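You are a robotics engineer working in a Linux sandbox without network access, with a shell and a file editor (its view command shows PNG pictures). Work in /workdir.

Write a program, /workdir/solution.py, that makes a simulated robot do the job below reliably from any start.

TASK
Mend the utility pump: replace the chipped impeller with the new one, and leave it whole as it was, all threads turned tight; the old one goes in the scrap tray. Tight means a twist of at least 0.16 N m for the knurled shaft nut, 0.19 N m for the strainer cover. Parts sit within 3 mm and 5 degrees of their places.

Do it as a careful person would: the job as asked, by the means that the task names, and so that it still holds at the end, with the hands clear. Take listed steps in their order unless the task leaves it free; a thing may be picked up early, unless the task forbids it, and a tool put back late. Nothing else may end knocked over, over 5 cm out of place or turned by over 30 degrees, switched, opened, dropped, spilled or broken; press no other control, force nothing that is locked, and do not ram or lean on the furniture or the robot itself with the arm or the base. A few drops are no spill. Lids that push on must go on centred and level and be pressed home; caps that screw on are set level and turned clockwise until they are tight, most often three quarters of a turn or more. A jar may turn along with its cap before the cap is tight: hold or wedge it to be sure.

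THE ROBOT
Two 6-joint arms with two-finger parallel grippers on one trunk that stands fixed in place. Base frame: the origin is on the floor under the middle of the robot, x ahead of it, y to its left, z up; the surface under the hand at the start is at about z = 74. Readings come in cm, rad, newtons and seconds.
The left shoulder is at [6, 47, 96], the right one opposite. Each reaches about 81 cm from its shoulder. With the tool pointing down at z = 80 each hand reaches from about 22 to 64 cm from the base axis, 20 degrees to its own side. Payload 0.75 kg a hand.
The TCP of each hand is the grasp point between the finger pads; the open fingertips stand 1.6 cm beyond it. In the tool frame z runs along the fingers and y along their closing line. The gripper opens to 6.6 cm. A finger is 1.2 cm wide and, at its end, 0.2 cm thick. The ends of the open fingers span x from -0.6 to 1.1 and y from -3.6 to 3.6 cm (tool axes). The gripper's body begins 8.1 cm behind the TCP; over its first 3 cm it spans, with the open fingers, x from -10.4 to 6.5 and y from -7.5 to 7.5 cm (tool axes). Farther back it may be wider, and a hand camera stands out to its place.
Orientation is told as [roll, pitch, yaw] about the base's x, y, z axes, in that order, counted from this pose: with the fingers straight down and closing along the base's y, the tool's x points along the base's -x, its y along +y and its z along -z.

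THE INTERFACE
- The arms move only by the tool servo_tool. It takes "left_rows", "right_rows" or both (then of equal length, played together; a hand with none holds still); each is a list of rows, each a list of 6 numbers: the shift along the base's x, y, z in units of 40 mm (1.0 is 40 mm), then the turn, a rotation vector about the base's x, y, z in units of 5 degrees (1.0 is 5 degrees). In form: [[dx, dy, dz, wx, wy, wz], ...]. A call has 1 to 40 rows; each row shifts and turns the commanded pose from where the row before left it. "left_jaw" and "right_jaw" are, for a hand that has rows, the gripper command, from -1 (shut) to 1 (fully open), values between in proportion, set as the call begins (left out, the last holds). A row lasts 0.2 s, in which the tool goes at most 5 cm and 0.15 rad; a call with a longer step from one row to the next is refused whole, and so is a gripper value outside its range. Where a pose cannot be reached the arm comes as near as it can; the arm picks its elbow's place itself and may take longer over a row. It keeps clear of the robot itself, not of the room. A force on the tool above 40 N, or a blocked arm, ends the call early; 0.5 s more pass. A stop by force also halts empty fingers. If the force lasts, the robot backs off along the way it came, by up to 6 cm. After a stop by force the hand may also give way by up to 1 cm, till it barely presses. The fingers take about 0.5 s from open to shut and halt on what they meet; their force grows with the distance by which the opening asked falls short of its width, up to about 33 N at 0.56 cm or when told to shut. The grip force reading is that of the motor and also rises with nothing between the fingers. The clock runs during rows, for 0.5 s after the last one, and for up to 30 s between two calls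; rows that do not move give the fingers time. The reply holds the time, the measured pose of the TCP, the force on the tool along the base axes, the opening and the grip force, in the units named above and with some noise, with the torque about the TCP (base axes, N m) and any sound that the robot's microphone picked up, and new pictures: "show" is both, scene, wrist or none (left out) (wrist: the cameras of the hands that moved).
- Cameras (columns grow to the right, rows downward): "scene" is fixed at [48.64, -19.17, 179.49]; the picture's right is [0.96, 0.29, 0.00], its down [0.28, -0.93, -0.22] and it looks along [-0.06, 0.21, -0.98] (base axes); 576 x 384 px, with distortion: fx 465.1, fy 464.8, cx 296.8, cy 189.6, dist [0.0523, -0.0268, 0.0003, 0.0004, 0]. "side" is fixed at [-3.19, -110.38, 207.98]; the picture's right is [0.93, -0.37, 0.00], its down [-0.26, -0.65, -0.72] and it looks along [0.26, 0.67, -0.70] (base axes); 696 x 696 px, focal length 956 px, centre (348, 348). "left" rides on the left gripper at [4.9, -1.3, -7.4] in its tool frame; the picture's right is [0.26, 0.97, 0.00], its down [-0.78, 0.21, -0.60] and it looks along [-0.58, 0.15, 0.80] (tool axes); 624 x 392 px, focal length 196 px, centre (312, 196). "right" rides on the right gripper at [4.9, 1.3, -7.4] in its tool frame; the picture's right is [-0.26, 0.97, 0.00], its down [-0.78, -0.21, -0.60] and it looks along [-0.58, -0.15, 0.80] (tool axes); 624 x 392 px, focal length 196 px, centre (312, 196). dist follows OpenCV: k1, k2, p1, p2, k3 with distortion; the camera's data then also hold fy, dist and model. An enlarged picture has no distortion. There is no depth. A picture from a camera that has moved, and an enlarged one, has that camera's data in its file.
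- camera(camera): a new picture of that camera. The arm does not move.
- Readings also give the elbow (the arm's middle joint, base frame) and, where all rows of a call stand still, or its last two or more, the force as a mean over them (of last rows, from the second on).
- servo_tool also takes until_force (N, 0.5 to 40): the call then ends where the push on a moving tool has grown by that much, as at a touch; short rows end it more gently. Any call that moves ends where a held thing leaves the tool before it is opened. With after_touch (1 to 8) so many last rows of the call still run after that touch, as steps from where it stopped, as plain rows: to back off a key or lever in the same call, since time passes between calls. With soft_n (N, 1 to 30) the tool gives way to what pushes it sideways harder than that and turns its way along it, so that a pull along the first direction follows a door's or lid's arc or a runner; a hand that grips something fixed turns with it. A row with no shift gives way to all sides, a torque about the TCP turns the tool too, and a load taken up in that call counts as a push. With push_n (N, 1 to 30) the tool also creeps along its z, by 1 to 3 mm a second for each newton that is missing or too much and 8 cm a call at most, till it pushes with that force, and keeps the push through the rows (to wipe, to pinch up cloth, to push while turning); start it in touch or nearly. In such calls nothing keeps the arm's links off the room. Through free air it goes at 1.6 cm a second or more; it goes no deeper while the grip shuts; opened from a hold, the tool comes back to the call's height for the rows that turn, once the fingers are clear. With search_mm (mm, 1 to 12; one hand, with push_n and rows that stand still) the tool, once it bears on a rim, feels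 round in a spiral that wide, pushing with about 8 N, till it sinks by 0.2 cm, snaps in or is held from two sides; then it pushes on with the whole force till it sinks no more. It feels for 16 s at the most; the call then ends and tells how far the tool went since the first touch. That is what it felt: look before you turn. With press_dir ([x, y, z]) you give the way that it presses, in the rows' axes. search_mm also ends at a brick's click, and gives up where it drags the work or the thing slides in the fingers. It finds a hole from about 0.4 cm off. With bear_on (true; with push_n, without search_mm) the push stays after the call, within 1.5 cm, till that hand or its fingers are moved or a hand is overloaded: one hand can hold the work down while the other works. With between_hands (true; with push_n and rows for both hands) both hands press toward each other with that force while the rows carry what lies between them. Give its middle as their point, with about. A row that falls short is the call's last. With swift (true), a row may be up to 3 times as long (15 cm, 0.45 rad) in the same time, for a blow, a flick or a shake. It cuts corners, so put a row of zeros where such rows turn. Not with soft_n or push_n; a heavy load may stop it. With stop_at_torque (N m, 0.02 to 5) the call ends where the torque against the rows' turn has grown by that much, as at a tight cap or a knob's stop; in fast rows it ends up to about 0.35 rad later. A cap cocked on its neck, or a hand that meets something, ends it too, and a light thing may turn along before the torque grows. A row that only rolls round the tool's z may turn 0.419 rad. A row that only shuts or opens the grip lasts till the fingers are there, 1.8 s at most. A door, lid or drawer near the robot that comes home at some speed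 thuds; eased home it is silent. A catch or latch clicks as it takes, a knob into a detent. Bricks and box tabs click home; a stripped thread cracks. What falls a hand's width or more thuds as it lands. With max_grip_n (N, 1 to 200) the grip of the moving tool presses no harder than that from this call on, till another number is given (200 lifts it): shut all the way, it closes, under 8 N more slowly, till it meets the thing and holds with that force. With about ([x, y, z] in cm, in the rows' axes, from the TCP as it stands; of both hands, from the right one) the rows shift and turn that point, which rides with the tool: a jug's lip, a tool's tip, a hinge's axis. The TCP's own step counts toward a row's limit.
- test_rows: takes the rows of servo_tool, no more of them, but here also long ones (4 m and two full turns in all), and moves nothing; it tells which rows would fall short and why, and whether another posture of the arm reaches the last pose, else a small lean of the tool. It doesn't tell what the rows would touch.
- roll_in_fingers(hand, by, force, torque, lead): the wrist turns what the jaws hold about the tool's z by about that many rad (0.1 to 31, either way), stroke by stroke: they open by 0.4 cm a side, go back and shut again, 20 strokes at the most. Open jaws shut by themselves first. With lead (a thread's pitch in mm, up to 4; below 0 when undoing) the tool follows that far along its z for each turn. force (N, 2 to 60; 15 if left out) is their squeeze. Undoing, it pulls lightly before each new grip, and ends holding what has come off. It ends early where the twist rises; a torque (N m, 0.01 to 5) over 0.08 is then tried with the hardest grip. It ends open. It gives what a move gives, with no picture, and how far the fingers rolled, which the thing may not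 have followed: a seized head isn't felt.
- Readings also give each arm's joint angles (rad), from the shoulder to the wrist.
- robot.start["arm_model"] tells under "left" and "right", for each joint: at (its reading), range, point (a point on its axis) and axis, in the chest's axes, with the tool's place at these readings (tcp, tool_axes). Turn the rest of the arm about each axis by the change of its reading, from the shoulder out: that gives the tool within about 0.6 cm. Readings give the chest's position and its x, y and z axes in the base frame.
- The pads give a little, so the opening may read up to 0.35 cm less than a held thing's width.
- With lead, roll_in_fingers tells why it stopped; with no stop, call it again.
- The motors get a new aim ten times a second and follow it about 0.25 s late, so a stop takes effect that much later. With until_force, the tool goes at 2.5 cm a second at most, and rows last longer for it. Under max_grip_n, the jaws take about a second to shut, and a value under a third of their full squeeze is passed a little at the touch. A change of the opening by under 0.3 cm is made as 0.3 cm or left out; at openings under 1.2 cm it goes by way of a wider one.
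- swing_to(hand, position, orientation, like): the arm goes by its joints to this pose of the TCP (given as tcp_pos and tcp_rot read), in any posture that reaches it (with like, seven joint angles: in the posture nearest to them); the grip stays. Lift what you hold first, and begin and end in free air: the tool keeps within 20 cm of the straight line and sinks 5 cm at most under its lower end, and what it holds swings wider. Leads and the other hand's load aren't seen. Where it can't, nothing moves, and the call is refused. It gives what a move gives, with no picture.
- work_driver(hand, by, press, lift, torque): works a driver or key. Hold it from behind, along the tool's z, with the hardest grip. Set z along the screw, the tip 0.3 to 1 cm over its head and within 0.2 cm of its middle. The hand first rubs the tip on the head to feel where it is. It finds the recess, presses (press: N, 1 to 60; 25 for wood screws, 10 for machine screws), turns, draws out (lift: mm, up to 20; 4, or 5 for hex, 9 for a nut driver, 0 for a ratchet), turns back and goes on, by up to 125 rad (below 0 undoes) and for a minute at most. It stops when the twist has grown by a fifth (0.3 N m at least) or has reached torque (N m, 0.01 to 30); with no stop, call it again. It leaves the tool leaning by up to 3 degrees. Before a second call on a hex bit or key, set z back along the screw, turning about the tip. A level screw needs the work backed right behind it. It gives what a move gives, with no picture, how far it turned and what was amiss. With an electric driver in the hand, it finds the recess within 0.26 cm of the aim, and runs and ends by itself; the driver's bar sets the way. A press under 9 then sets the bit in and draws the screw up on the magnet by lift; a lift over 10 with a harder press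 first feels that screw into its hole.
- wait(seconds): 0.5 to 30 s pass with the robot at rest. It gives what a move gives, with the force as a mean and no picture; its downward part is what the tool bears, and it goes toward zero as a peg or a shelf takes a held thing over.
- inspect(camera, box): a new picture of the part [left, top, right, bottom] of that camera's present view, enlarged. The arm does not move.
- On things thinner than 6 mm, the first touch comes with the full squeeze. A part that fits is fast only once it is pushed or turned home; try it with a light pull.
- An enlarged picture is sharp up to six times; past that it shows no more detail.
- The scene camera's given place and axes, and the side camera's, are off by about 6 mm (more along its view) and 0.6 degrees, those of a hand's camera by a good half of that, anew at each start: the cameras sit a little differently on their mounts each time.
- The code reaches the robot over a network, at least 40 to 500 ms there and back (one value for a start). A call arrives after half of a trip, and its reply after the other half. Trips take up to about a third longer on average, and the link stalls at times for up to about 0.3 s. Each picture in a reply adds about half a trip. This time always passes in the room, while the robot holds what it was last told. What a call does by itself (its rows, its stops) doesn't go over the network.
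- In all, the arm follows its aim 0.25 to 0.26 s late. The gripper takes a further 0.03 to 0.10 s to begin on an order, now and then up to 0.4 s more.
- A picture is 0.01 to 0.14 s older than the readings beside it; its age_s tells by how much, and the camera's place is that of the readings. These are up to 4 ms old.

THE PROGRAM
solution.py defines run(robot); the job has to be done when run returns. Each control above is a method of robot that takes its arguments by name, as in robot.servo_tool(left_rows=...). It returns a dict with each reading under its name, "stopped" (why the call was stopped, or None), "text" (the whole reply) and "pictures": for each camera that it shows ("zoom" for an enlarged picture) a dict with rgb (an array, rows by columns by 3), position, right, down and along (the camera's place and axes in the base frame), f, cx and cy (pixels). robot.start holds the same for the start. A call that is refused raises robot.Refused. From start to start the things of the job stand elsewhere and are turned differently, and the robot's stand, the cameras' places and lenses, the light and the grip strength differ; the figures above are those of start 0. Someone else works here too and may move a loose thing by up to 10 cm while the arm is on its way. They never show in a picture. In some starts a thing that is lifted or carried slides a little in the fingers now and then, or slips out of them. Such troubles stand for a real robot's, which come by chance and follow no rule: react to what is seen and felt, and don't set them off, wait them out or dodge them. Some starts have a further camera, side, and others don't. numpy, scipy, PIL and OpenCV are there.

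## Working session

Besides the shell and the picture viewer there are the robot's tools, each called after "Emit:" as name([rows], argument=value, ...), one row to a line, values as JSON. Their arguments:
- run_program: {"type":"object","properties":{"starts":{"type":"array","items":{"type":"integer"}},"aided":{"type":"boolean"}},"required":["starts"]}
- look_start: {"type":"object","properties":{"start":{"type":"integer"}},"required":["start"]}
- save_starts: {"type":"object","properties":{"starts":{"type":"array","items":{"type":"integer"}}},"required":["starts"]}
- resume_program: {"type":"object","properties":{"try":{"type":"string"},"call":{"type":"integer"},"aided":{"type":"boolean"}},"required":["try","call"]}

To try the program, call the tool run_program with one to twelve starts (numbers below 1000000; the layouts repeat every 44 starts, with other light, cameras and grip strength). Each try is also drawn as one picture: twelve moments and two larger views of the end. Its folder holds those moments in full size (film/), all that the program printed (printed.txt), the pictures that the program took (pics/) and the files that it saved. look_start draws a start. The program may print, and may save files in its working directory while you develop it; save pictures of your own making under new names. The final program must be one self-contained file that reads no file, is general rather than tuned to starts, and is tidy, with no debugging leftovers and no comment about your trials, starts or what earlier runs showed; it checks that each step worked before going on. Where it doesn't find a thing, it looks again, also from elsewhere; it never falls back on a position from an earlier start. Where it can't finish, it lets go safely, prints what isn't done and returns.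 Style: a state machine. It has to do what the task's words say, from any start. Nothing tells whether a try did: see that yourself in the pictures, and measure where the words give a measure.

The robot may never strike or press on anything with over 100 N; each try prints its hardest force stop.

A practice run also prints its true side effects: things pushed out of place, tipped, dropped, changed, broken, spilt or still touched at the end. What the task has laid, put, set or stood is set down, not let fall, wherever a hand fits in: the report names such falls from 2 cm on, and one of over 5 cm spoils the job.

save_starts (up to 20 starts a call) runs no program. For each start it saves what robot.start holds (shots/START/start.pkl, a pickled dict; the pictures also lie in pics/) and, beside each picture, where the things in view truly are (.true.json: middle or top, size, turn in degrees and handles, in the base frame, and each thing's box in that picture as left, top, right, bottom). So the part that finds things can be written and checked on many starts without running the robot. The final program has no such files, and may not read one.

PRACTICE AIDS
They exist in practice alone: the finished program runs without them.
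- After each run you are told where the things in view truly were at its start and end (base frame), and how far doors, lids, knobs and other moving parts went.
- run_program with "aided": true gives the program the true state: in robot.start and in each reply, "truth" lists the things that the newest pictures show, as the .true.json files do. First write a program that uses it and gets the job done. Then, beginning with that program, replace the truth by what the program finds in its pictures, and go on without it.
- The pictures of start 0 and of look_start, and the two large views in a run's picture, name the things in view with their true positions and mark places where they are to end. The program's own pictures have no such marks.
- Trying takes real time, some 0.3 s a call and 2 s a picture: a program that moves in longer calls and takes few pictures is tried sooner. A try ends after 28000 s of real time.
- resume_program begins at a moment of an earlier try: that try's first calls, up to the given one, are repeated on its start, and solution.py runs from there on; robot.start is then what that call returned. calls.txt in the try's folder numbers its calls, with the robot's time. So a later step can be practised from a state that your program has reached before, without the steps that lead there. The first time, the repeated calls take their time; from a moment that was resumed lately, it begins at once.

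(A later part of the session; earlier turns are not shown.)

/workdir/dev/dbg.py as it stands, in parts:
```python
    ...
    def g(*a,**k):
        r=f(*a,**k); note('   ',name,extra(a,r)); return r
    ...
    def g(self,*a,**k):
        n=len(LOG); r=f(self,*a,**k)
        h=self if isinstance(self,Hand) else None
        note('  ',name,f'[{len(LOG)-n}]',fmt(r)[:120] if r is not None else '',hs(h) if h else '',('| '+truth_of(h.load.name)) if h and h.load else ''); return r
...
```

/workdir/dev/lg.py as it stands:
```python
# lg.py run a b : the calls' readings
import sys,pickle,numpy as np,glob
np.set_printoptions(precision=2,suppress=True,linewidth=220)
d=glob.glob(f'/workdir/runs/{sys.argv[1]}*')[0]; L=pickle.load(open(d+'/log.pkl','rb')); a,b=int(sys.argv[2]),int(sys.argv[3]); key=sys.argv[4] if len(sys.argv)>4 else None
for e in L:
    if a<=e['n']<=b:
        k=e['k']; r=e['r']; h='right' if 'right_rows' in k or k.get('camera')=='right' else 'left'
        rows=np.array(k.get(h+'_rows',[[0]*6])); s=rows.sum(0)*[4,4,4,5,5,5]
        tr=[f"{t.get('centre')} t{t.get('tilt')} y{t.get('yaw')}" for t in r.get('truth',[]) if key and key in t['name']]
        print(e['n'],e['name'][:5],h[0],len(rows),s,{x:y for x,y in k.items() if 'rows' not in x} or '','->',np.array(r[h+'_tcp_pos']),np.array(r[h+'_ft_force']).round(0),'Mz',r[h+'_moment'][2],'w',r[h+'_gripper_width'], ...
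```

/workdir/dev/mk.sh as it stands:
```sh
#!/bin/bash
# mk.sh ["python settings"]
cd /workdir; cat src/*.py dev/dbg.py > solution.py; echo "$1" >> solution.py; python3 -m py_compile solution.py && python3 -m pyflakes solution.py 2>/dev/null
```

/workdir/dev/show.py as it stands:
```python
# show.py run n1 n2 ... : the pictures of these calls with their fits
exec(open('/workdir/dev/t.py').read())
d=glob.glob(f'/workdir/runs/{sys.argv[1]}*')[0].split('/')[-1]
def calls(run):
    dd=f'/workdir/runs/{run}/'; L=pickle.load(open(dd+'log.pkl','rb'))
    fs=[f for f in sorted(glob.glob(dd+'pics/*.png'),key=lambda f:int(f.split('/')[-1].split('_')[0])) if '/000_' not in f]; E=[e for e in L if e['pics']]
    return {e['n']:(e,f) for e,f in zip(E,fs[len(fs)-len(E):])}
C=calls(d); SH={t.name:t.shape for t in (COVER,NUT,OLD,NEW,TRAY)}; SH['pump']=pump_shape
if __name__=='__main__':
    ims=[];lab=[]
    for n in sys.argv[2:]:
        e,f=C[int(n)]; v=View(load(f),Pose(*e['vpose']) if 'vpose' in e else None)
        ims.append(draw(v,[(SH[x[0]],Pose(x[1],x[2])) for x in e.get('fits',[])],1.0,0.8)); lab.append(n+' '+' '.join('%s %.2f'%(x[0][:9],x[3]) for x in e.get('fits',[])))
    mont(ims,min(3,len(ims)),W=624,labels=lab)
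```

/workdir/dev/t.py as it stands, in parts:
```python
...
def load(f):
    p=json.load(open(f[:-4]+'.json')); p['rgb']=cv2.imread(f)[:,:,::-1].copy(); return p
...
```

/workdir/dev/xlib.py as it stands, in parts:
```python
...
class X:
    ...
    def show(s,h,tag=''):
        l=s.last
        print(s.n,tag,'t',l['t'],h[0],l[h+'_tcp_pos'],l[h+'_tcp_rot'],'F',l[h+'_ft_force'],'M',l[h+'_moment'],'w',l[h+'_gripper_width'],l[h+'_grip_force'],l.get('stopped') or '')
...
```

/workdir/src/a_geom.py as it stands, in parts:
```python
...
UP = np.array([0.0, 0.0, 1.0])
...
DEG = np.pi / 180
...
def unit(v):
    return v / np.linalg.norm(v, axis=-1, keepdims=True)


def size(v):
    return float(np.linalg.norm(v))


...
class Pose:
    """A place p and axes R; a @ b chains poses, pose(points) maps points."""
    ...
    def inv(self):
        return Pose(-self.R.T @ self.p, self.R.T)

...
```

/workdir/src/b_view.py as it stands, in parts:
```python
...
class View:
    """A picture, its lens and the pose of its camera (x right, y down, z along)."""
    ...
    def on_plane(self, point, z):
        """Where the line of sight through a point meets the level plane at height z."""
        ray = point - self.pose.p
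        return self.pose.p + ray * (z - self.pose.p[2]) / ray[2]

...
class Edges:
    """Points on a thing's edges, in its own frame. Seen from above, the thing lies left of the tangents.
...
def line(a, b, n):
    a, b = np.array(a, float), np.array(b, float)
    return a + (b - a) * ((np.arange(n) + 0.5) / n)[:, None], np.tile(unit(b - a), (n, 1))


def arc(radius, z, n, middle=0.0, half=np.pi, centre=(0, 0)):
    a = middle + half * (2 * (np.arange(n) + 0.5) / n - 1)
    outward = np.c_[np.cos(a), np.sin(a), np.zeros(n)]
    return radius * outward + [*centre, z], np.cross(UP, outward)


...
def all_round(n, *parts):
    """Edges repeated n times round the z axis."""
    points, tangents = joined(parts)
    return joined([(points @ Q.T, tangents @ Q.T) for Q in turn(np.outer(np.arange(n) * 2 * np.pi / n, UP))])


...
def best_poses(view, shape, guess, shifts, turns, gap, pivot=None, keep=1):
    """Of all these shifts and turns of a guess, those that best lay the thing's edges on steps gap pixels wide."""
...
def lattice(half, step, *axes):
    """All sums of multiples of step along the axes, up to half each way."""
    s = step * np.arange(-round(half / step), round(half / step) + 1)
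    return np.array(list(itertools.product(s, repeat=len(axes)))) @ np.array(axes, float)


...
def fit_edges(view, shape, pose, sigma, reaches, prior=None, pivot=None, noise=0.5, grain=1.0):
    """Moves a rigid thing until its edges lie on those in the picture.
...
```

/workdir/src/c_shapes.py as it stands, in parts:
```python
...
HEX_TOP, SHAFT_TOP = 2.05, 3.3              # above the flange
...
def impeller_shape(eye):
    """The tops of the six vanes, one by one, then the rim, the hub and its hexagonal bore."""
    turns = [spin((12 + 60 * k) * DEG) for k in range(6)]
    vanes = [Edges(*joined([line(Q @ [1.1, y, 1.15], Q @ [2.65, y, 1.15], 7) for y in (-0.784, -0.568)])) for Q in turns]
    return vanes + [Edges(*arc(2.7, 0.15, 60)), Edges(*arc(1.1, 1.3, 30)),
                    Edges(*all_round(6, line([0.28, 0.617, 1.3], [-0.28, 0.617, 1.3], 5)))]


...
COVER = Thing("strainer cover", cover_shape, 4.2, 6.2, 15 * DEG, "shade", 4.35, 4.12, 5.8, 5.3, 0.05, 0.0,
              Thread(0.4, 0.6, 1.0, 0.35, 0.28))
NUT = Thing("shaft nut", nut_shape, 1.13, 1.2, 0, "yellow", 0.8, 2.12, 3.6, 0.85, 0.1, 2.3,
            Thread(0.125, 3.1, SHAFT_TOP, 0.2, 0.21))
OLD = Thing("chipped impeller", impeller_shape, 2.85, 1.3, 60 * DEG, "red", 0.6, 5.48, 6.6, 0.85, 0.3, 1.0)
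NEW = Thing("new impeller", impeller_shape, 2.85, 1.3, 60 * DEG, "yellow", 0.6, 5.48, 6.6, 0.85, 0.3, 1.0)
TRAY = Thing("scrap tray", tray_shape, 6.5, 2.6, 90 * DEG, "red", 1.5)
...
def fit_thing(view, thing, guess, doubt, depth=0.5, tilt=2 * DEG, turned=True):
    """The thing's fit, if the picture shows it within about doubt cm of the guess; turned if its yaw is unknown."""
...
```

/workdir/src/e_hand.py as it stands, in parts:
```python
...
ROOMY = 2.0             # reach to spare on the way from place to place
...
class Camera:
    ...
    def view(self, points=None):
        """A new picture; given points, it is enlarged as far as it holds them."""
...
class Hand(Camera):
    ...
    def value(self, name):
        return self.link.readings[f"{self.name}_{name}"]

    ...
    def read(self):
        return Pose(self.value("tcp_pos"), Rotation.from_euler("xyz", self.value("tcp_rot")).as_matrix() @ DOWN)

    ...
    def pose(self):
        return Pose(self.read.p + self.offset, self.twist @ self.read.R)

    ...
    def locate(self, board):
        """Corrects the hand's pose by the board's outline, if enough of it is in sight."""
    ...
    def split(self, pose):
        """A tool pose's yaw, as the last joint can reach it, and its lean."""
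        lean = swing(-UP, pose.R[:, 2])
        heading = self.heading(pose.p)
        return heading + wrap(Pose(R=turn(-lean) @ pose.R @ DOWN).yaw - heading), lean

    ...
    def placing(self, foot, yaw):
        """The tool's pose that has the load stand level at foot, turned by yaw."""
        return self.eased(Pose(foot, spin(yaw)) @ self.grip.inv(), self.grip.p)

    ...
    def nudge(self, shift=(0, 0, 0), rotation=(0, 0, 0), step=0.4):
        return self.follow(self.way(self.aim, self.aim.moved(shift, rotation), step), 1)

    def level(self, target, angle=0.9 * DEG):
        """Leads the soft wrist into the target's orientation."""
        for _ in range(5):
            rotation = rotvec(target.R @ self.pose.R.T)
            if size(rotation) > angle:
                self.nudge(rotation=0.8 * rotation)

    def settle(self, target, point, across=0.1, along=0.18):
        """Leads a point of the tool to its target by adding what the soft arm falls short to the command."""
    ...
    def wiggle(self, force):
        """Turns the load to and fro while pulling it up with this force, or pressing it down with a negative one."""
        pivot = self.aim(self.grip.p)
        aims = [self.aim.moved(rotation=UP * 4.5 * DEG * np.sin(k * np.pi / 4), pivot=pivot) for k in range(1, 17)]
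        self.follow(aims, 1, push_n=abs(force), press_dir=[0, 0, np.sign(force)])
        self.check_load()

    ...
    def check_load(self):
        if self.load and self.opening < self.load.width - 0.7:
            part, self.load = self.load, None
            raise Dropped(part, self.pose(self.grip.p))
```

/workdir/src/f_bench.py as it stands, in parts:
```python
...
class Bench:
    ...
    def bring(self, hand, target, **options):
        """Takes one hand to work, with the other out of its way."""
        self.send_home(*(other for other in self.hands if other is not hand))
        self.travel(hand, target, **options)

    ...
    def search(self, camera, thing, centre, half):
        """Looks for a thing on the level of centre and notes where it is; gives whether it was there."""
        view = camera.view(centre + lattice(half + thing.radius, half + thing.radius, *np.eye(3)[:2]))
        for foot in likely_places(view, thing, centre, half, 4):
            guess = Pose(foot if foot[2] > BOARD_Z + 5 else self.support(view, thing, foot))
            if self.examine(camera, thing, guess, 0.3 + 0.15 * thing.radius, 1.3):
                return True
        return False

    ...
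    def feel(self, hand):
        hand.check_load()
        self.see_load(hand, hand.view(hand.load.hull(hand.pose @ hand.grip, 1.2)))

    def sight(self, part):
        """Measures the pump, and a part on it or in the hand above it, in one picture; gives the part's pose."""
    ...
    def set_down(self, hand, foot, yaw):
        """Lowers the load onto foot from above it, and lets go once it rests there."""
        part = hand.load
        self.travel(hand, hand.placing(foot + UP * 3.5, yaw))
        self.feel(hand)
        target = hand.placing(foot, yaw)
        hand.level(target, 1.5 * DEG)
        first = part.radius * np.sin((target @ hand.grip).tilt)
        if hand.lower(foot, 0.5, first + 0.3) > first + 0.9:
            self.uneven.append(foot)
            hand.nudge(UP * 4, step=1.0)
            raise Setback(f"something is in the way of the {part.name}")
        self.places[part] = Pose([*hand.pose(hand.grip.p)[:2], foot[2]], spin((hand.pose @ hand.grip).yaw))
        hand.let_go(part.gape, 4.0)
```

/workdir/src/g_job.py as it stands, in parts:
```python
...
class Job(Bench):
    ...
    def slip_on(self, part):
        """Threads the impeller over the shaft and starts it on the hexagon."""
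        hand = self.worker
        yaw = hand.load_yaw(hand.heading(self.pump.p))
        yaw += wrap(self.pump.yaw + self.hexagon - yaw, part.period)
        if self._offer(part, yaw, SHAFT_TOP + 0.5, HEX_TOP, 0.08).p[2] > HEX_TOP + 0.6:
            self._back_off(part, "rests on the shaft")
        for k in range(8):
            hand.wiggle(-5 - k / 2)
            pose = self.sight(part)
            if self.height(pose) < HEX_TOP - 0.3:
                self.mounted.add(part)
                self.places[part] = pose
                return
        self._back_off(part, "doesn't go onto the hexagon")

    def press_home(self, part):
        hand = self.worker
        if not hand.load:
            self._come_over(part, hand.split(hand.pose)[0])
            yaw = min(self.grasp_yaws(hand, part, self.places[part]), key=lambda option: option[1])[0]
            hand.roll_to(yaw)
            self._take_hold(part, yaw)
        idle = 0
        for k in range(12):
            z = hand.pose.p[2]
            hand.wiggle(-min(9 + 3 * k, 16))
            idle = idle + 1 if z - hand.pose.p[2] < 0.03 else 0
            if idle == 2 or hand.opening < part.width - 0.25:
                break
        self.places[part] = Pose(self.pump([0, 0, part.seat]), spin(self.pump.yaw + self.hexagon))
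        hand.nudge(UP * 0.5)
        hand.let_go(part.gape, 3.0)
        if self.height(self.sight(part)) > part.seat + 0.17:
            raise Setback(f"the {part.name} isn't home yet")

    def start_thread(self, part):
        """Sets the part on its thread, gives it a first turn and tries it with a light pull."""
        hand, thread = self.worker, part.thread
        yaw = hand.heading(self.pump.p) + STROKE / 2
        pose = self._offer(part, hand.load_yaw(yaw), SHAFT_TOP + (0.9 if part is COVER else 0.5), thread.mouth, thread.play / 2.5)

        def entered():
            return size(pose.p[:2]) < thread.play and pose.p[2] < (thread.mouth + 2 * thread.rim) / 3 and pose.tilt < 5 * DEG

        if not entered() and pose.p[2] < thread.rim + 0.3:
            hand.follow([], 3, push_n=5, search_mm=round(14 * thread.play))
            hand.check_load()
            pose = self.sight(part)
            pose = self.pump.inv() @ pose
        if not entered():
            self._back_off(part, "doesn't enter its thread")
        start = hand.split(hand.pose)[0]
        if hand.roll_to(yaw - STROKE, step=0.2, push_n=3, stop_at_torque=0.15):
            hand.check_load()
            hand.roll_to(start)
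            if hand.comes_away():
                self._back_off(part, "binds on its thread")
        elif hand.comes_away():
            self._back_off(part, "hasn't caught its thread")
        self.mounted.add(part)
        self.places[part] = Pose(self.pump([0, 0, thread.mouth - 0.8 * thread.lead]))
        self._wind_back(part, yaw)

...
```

```bash
cd /workdir; python3 dev/lg.py 028 299 326 'new imp' | cut -c1-200; cat > dev/a19.py <<'E'
sys_argv=__import__('sys').argv
exec(open('/workdir/dev/show.py').read().split("if __name__")[0])
for n in sys.argv[2:]:
    e,f=C[int(n)]; v=View(load(f),Pose(*e['vpose']))
    for x in e['fits']:
        th={t.name:t for t in (COVER,NUT,OLD,NEW,TRAY)}[x[0]]; g=Pose(x[4],x[5]); t0=time.time()
        fit=fit_thing(v,th,g,0.3+0.15*th.radius,1.3); print(n,g.p,'->',fit.pose.p,fit.share,time.time()-t0, v.pose.p, v.on_plane(np.array([30.9,-2.6,76.35+0.6]),76.0))
E
python3 dev/a19.py 028 263 273; python3 dev/a19.py 027 264 275 279 294 313 337
```

```text
299 inspe l 1 [0 0 0 0 0 0] {'camera': 'left', 'box': [161, 31, 477, 230]} -> [37.92  8.81 93.43] [ 10. -12.  -0.] Mz -0.09 w 5.48 [37.9, 9.7, 92.4] t0 y-30.0 
300 servo l 3 [0.39 0.3  0.   0.   0.   0.  ]  -> [38.11  9.02 93.48] [  8. -12.  -0.] Mz 0.11 w 5.48 [38.0, 10.0, 92.5] t0 y-29.0 
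301 servo l 2 [ 0.24  0.13  0.    0.    0.   -0.  ]  -> [38.28  9.2  93.48] [  7. -11.  -1.] Mz 0.13 w 5.48 [38.2, 10.1, 92.5] t0 y-29.0 
302 servo l 3 [ 0.1  -0.01 -0.62  0.   -0.    0.  ]  -> [38.32  9.2  93.22] [  6. -10.   1.] Mz 0.1 w 5.48 [38.3, 10.1, 92.2] t0 y-29.0 
303 servo l 3 [ 0.07 -0.   -0.44  0.   -0.   -0.  ]  -> [38.47  9.27 93.11] [ 1. -2. -0.] Mz 0.07 w 5.48 [38.4, 10.2, 92.1] t1 y-30.0 
304 servo l 2 [-0.05 -0.05 -0.36  0.   -0.   -0.  ]  -> [38.56  9.24 93.04] [ 3. -4.  3.] Mz 0.04 w 5.48 [38.5, 10.1, 92.0] t1 y-30.0 
305 servo l 2 [-0.13 -0.03 -0.31  0.   -0.   -0.  ]  -> [38.47  9.3  92.7 ] [ 4. -5.  3.] Mz -0.04 w 5.48 [38.4, 10.2, 91.6] t1 y-30.0 
306 servo l 2 [-0.06 -0.08  0.    0.    0.    0.  ]  -> [38.46  9.3  92.69] [ 2. -1.  1.] Mz -0.11 w 5.48 [38.4, 10.2, 91.6] t1 y-30.0 
307 servo l 2 [-0.05 -0.08  0.   -0.    0.    0.  ]  -> [38.47  9.3  92.68] [-2.  2.  0.] Mz -0.1 w 5.48 [38.4, 10.2, 91.6] t1 y-30.0 
308 servo l 2 [-0.06 -0.08  0.    0.   -0.   -0.  ]  -> [38.5   9.25 92.68] [-1.  2.  1.] Mz -0.07 w 5.48 [38.4, 10.2, 91.6] t1 y-29.0 
309 servo l 2 [-0.08 -0.03  0.    0.   -0.   -0.  ]  -> [38.44  9.22 92.66] [-1.  3.  0.] Mz -0.09 w 5.48 [38.4, 10.1, 91.6] t1 y-29.0 
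310 inspe l 1 [0 0 0 0 0 0] {'camera': 'left', 'box': [143, 18, 481, 230]} -> [38.44  9.22 92.66] [-1.  3.  0.] Mz -0.09 w 5.48 [38.4, 10.1, 91.6] t1 y-29.0 
311 servo l 4 [ 0.01 -0.01 -0.82  0.    0.   -0.  ]  -> [38.44  9.16 92.33] [0. 1. 2.] Mz -0.09 w 5.48 [38.4, 10.0, 91.3] t1 y-29.0 
312 servo l 3 [ 0.01  0.05 -0.58 -0.   -0.    0.  ]  -> [38.43  9.12 91.77] [1. 0. 3.] Mz -0.07 w 5.48 [38.4, 10.0, 90.7] t1 y-29.0 
313 servo l 2 [ 0.01  0.08 -0.19  0.   -0.   -0.  ]  -> [38.37  9.2  91.39] [ 2. -1.  2.] Mz -0.01 w 5.48 [38.3, 10.1, 90.4] t1 y-29.0 
314 servo l 2 [ 0.06  0.01  0.   -0.    0.    0.  ]  -> [38.35  9.21 91.36] [ 1. -1.  2.] Mz -0.07 w 5.48 [38.3, 10.1, 90.3] t1 y-29.0 
315 servo l 2 [ 0.08  0.01  0.    0.    0.   -0.  ]  -> [38.35  9.22 91.34] [-1.  2.  2.] Mz 0.02 w 5.48 [38.3, 10.1, 90.3] t1 y-29.0 
316 servo l 2 [ 0.08 -0.    0.   -0.    0.    0.  ]  -> [38.35  9.25 91.2 ] [-7.  7.  0.] Mz 0.07 w 5.48 [38.3, 10.2, 90.2] t1 y-29.0 
317 servo l 2 [ 0.08 -0.03  0.21  0.   -0.   -0.  ]  -> [38.33  9.29 91.24] [-8.  8. -1.] Mz 0.02 w 5.48 [38.2, 10.2, 90.2] t1 y-29.0 
318 servo l 2 [ 0.1  -0.07  0.18  0.    0.    0.  ]  -> [38.39  9.23 91.51] [-7.  9. -0.] Mz 0.06 w 5.48 [38.3, 10.1, 90.5] t1 y-29.0 
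319 inspe l 1 [0 0 0 0 0 0] {'camera': 'left', 'box': [144, 18, 481, 230]} -> [38.39  9.23 91.51] [-7.  9. -0.] Mz 0.06 w 5.48 [38.3, 10.1, 90.5] t1 y-29.0 
320 servo l 2 [ 0.05  0.   -0.35 -0.    0.    0.  ]  -> [38.44  9.15 91.36] [-5.  5.  2.] Mz 0.1 w 5.48 [38.4, 10.1, 90.3] t1 y-29.0 
321 servo l 2 [ 0.    0.   -0.35  0.    0.    0.  ]  -> [38.57  9.01 91.25] [-0. -1.  2.] Mz 0.12 w 5.48 [38.5, 9.9, 90.2] t1 y-29.0 
322 servo l 2 [ 0.    0.   -0.35  0.    0.    0.  ]  -> [38.6   8.99 91.13] [0. 1. 8.] Mz 0.04 w 5.48 [38.5, 9.9, 90.1] t1 y-29.0 
323 servo l 2 [ 0.    0.   -0.35  0.   -0.    0.  ]  -> [38.63  8.98 91.12] [ 1. -4. 12.] Mz 0.06 w 5.48 [38.6, 9.8, 90.1] t1 y-29.0 
324 servo l 2 [0.  0.  0.3 0.  0.  0. ]  -> [38.62  8.98 91.12] [ 2. -4.  8.] Mz 0.07 w 5.48 [38.6, 9.8, 90.1] t1 y-29.0 
325 inspe l 1 [0 0 0 0 0 0] {'camera': 'left', 'box': [139, 6, 495, 230]} -> [38.62  8.98 91.12] [ 2. -4.  8.] Mz 0.07 w 5.48 [38.6, 9.8, 90.1] t1 y-29.0 
326 servo l 17 [ 0.  0.  0. -0.  0.  0.] {'push_n': 5.0, 'press_dir': [0, 0, np.float64(-1.0)]} -> [38.62  9.01 91.13] [0. 0. 5.] Mz -0.06 w 5.48 [38.6, 9.9, 90.1] t1 y-30.0 
263 [30.691 -3.963 75.4  ] -> [29.954 -3.736 74.037] 0.27450980392156865 0.48546409606933594 [30.005  0.632 97.786] [30.941 -2.747 76.   ]
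273 [31.046 -3.605 75.4  ] -> [30.897 -2.63  76.346] 0.9264705882352942 0.4292280673980713 [30.132  0.695 98.37 ] [30.934 -2.746 76.   ]
264 [30.691 -3.963 75.4  ] -> [30.229 -3.778 73.589] 0.25 0.44588661193847656 [30.164  0.832 97.956] [30.933 -2.755 76.   ]
275 [30.68  -3.955 75.4  ] -> [29.934 -3.752 74.123] 0.29411764705882354 0.4105799198150635 [30.081  0.769 96.342] [30.94  -2.765 76.   ]
279 [31.037 -3.599 75.4  ] -> [30.888 -2.609 76.362] 0.9362745098039216 0.4440348148345947 [30.063  0.798 96.247] [30.941 -2.767 76.   ]
294 [30.798 -3.775 75.4  ] -> [30.867 -3.016 75.331] 0.36764705882352944 0.43586134910583496 [29.882  0.881 95.18 ] [30.953 -2.781 76.   ]
313 [30.782 -3.748 75.4  ] -> [30.863 -2.67  76.195] 0.3333333333333333 0.4247710704803467 [29.806  1.02  94.06 ] [30.961 -2.801 76.   ]
337 [30.405 -3.384 75.4  ] -> [30.766 -2.58  76.403] 0.9558823529411765 0.4375343322753906 [29.486  1.49  94.117] [30.978 -2.826 76.   ]
```

```bash
cd /workdir && cat > dev/ed.py <<'E'
def sub(f,a,b):
    f={'v':'b_view','s':'c_shapes','h':'e_hand','b':'f_bench','j':'g_job'}.get(f,f); f=f'/workdir/src/{f}.py' if '/' not in f else f
    s=open(f).read(); assert s.count(a)==1,(f,a[:80],s.count(a)); open(f,'w').write(s.replace(a,b))
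def redef(f,name,text):
    """replaces a whole def"""
    import re
    f={'v':'b_view','s':'c_shapes','h':'e_hand','b':'f_bench','j':'g_job'}.get(f,f); f=f'/workdir/src/{f}.py'
    L=open(f).read().split('\n'); I=[i for i,l in enumerate(L) if re.match(r'\s*def '+name+r'\(',l)]; assert len(I)==1,(name,I)
    i=I[0]; ind=len(L[i])-len(L[i].lstrip()); k=i+1
    while k<len(L) and (not L[k].strip() or len(L[k])-len(L[k].lstrip())>ind): k+=1
    while not L[k-1].strip(): k-=1
    L[i:k]=text.strip('\n').split('\n') if text.strip() else []
    open(f,'w').write('\n'.join(L))
E
python3 - <<'E'
exec(open('/workdir/dev/ed.py').read())
sub('s','line(Q @ [1.1, y, 1.15], Q @ [2.65, y, 1.15], 7)','line(Q @ [1.1, y, 1.33], Q @ [2.65, y, 1.33], 7)')
sub('s','''Edges(*arc(2.7, 0.15, 60)), Edges(*arc(1.1, 1.3, 30)),
                    Edges(*all_round(6, line([0.28, 0.617, 1.3], [-0.28, 0.617, 1.3], 5)))]''','''Edges(*arc(2.7, 0.33, 60)), Edges(*arc(1.1, 1.48, 30)),
                    Edges(*all_round(6, line([0.28, 0.617, 1.48], [-0.28, 0.617, 1.48], 5)))]''')
sub('s','"red", 0.6, 5.48, 6.6, 0.85, 0.3, 1.0)','"red", 0.7, 5.48, 6.6, 0.95, 0.3, 1.0)')
sub('s','"yellow", 0.6, 5.48, 6.6, 0.85, 0.3, 1.0)','"yellow", 0.7, 5.48, 6.6, 0.95, 0.3, 1.0)')
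redef('s','fit_thing','''
def fit_thing(view, thing, guess, doubt, depth=0.5, tilt=2 * DEG):
    """The thing's best fit within about doubt cm of the guess; a poor one is sought again more finely."""
    fit = fit_near(view, thing, guess, doubt, depth, tilt)
    if fit.share < 0.62:
        fit = max(fit, fit_near(view, thing, Pose(fit.pose.p, guess.R), doubt / 2, depth, tilt), key=lambda fit: fit.count)
    return fit


def fit_near(view, thing, guess, doubt, depth, tilt):
    middle = guess([0, 0, thing.face])
    scale, ray = view.scale(middle), middle - view.pose.p
    step = max(doubt / 7, 0.7 / scale)
    yaws = np.arange(-0.5, 0.5, 1 / 15) * thing.period if thing.period else [0.0]
    shifts = lattice(doubt, step, *view.pose.R.T[:2])[:, None] + lattice(depth, step * size(ray) / thing.radius, unit(ray))
    starts = best_poses(view, thing.shape, guess, shifts.reshape(-1, 3), [guess.R[:, 2] * yaw for yaw in yaws],
                        max(1.5, 0.7 * step * scale), middle, keep=4)
    fits = [fit_edges(view, thing.shape, start, [doubt, doubt, depth, tilt, tilt, 0.3], [7, 5, 3, 2, 2], start, middle,
                      grain=max(1.0, round(scale / 40, 1))) for start in starts]
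    return max(fits, key=lambda fit: fit.count)
''')
sub('b','0.3 + 0.15 * thing.radius, 1.3):','min(0.3 + 0.35 * thing.radius, 1.5), 1.3):')
redef('h','lower','''
    def lower(self, foot, first=0.0, until=-1.0):
        """Steers the load down toward foot until it rests or is only until cm above it; gives its height there.

        first is how much higher it may meet something. The joints follow truly only while they keep moving
        one way, so the hand never pauses to correct sideways.
        """
        idle, friction = 0.0, [3.5]
        for _ in range(40):
            shift, z = foot - self.pose(self.grip.p), self.pose.p[2]
            if -shift[2] < until:
                break
            dz = np.clip(0.4 * (-shift[2] - first), 0.3, 1.2)
            self.nudge([*(0.7 * shift[:2] * (idle < 0.1)), -dz])
            self.check_load()
            sunk, force = z - self.pose.p[2], self.value("ft_force")[2]
            idle, friction = (0.0, friction + [force]) if sunk > 0.6 * dz else (idle + dz - sunk, friction)
            if idle > 0.1 and force > np.median(friction) + 5.5 or idle > 2.4:
                self.nudge(UP * 0.3 * idle)
                break
        return self.pose(self.grip.p)[2] - foot[2]
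''')
sub('b','hand.lower(foot, 0.5, first + 0.3)','hand.lower(foot, first + 0.3)')
redef('j','_offer','''
    def _offer(self, part, yaw, first, touch, across):
        """Brings the load over the pump and lowers it until it rests; gives its pose in the pump's frame.

        At the height first it has to be within across cm of the axis; at the height touch it should come to rest.
        """
        hand = self.worker
        self.bring(hand, hand.placing(self.pump([0, 0, first + 3.2]), yaw))
        hand.locate(self.board)
        self.feel(hand)
        for _ in range(4):
            target = hand.placing(self.pump([0, 0, first + 2.7]), yaw)
            hand.level(target)
            hand.settle(target, hand.grip.p, 0.25, 0.4)
            self.sight(part)
            hand.lower(self.pump([0, 0, first]), until=1.3)
            self.sight(part)
            hand.lower(self.pump([0, 0, first]), until=0.4)
            if size((hand.pose(hand.grip.p) - self.pump.p)[:2]) < across:
                break
        hand.lower(self.pump([0, 0, touch]), first - touch)
        pose = self.sight(part)
        return self.pump.inv() @ pose
''')
sub('j','self._offer(part, yaw, SHAFT_TOP + 0.5, HEX_TOP, 0.08).p[2] > HEX_TOP + 0.6','self._offer(part, yaw, SHAFT_TOP, HEX_TOP, 0.2).p[2] > HEX_TOP + 0.6')
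sub('j','SHAFT_TOP + (0.9 if part is COVER else 0.5), thread.mouth, thread.play / 2.5)','thread.rim, thread.mouth, 0.6 * thread.play)')
sub('j','''        idle = 0
        for k in range(12):
            z = hand.pose.p[2]
            hand.wiggle(-min(9 + 3 * k, 16))
            idle = idle + 1 if z - hand.pose.p[2] < 0.03 else 0
            if idle == 2 or hand.opening < part.width - 0.25:
                break
''','''        height = HEX_TOP
        for k in range(10):
            hand.wiggle(-min(8 + 1.5 * k, 18))
            before, height = height, self.height(self.sight(part))
            if height < part.seat + 0.15 and before - height < 0.07 or hand.opening < part.width - 0.2:
                break
''')
E
sed -i 's/0.3+0.15\*th.radius/min(0.3+0.35*th.radius,1.5)/; s/, v.pose.p, v.on_plane.*$/)/' dev/a19.py;  python3 dev/a19.py 028 263 273; python3 dev/a19.py 027 264 275 279 294 313 337 209 233
```

```text
263 [30.691 -3.963 75.4  ] -> [30.869 -2.622 76.101] 0.9257425742574258 0.48471689224243164
273 [31.046 -3.605 75.4  ] -> [30.897 -2.63  76.165] 0.9264705882352942 0.42871809005737305
264 [30.691 -3.963 75.4  ] -> [30.881 -2.623 76.135] 0.9215686274509803 0.48947596549987793
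275 [30.68  -3.955 75.4  ] -> [30.886 -2.623 76.167] 0.9362745098039216 0.4481627941131592
279 [31.037 -3.599 75.4  ] -> [30.888 -2.609 76.183] 0.9362745098039216 0.4901878833770752
294 [30.798 -3.775 75.4  ] -> [30.886 -2.573 76.198] 0.9509803921568627 0.43839097023010254
313 [30.782 -3.748 75.4  ] -> [30.859 -2.566 76.225] 0.9411764705882353 0.44299817085266113
337 [30.405 -3.384 75.4  ] -> [30.766 -2.58  76.224] 0.9558823529411765 0.4374961853027344
209 [ 28.354 -10.642  75.4  ] -> [ 28.563 -10.478  75.46 ] 0.7450980392156863 0.4288790225982666
233 [ 63.299 -20.183  74.   ] -> [ 64.309 -20.938  73.926] 0.4875 0.7051477432250977
```

```bash
cd /workdir && sed -n '1p;291,293p' runs/028_start0/calls.txt; wc -l runs/028_start0/calls.txt
dev/mk.sh "RESUME=('028_start0',292)"
```

```text
1 3.3 s servo_tool
291 432.9 s servo_tool
292 433.0 s inspect
293 435.7 s servo_tool
439 runs/028_start0/calls.txt
```

Emit:
resume_program(try="028_start0", call=292, aided=true)

```text
start 0: the program ran to its end; ended at 970 s after 336 calls; force stops 0; side effects: none; picture: runs/029_start0/film.png
truly, at the start (base frame, cm): new impeller middle [31.0, -2.5, 76.9], turned -90.0 degrees; strainer cover middle [38.5, 10.0, 90.3], turned -90.0 degrees; scrap tray inside top [63.9, -21.5, 74.4], turned -91.0 degrees; utility pump middle [40.0, 10.0, 83.0], turned -90.0 degrees; pump repair board middle [36.5, 10.0, 75.5], turned -90.0 degrees; leaflet middle [65.4, 8.5, 87.3], turned -80.0 degrees
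truly, at the end (base frame, cm): new impeller middle [38.5, 10.0, 88.9], turned -32.0 degrees; knurled shaft nut middle [38.5, 10.1, 90.1], turned -150.0 degrees; strainer cover middle [38.5, 10.1, 90.3], turned -2.0 degrees; chipped impeller middle [63.2, -21.2, 75.1], turned 145.0 degrees; scrap tray inside top [63.4, -21.7, 74.4], turned -90.0 degrees; utility pump middle [40.0, 10.0, 83.0], turned -90.0 degrees
[292 t0 r26] slip new on
[320 t464 r63] press new home
[327 t478 r93] fetch nut
[351 t502 r109] start nut
start nut: the shaft nut doesn't enter its thread.
[372 t539 r167] fetch nut
[373 t539 r167] start nut
start nut: the shaft nut doesn't enter its thread.
[395 t575 r227] fetch nut
[396 t575 r227] start nut
start nut: the shaft nut doesn't enter its thread.
[419 t611 r284] fetch nut
[420 t611 r284] start nut
[442 t643 r326] tighten nut
[553 t850 r551] fetch cover
[574 t874 r569] start cover
[600 t919 r630] tighten cover
[626 t966 r677] withdraw
```

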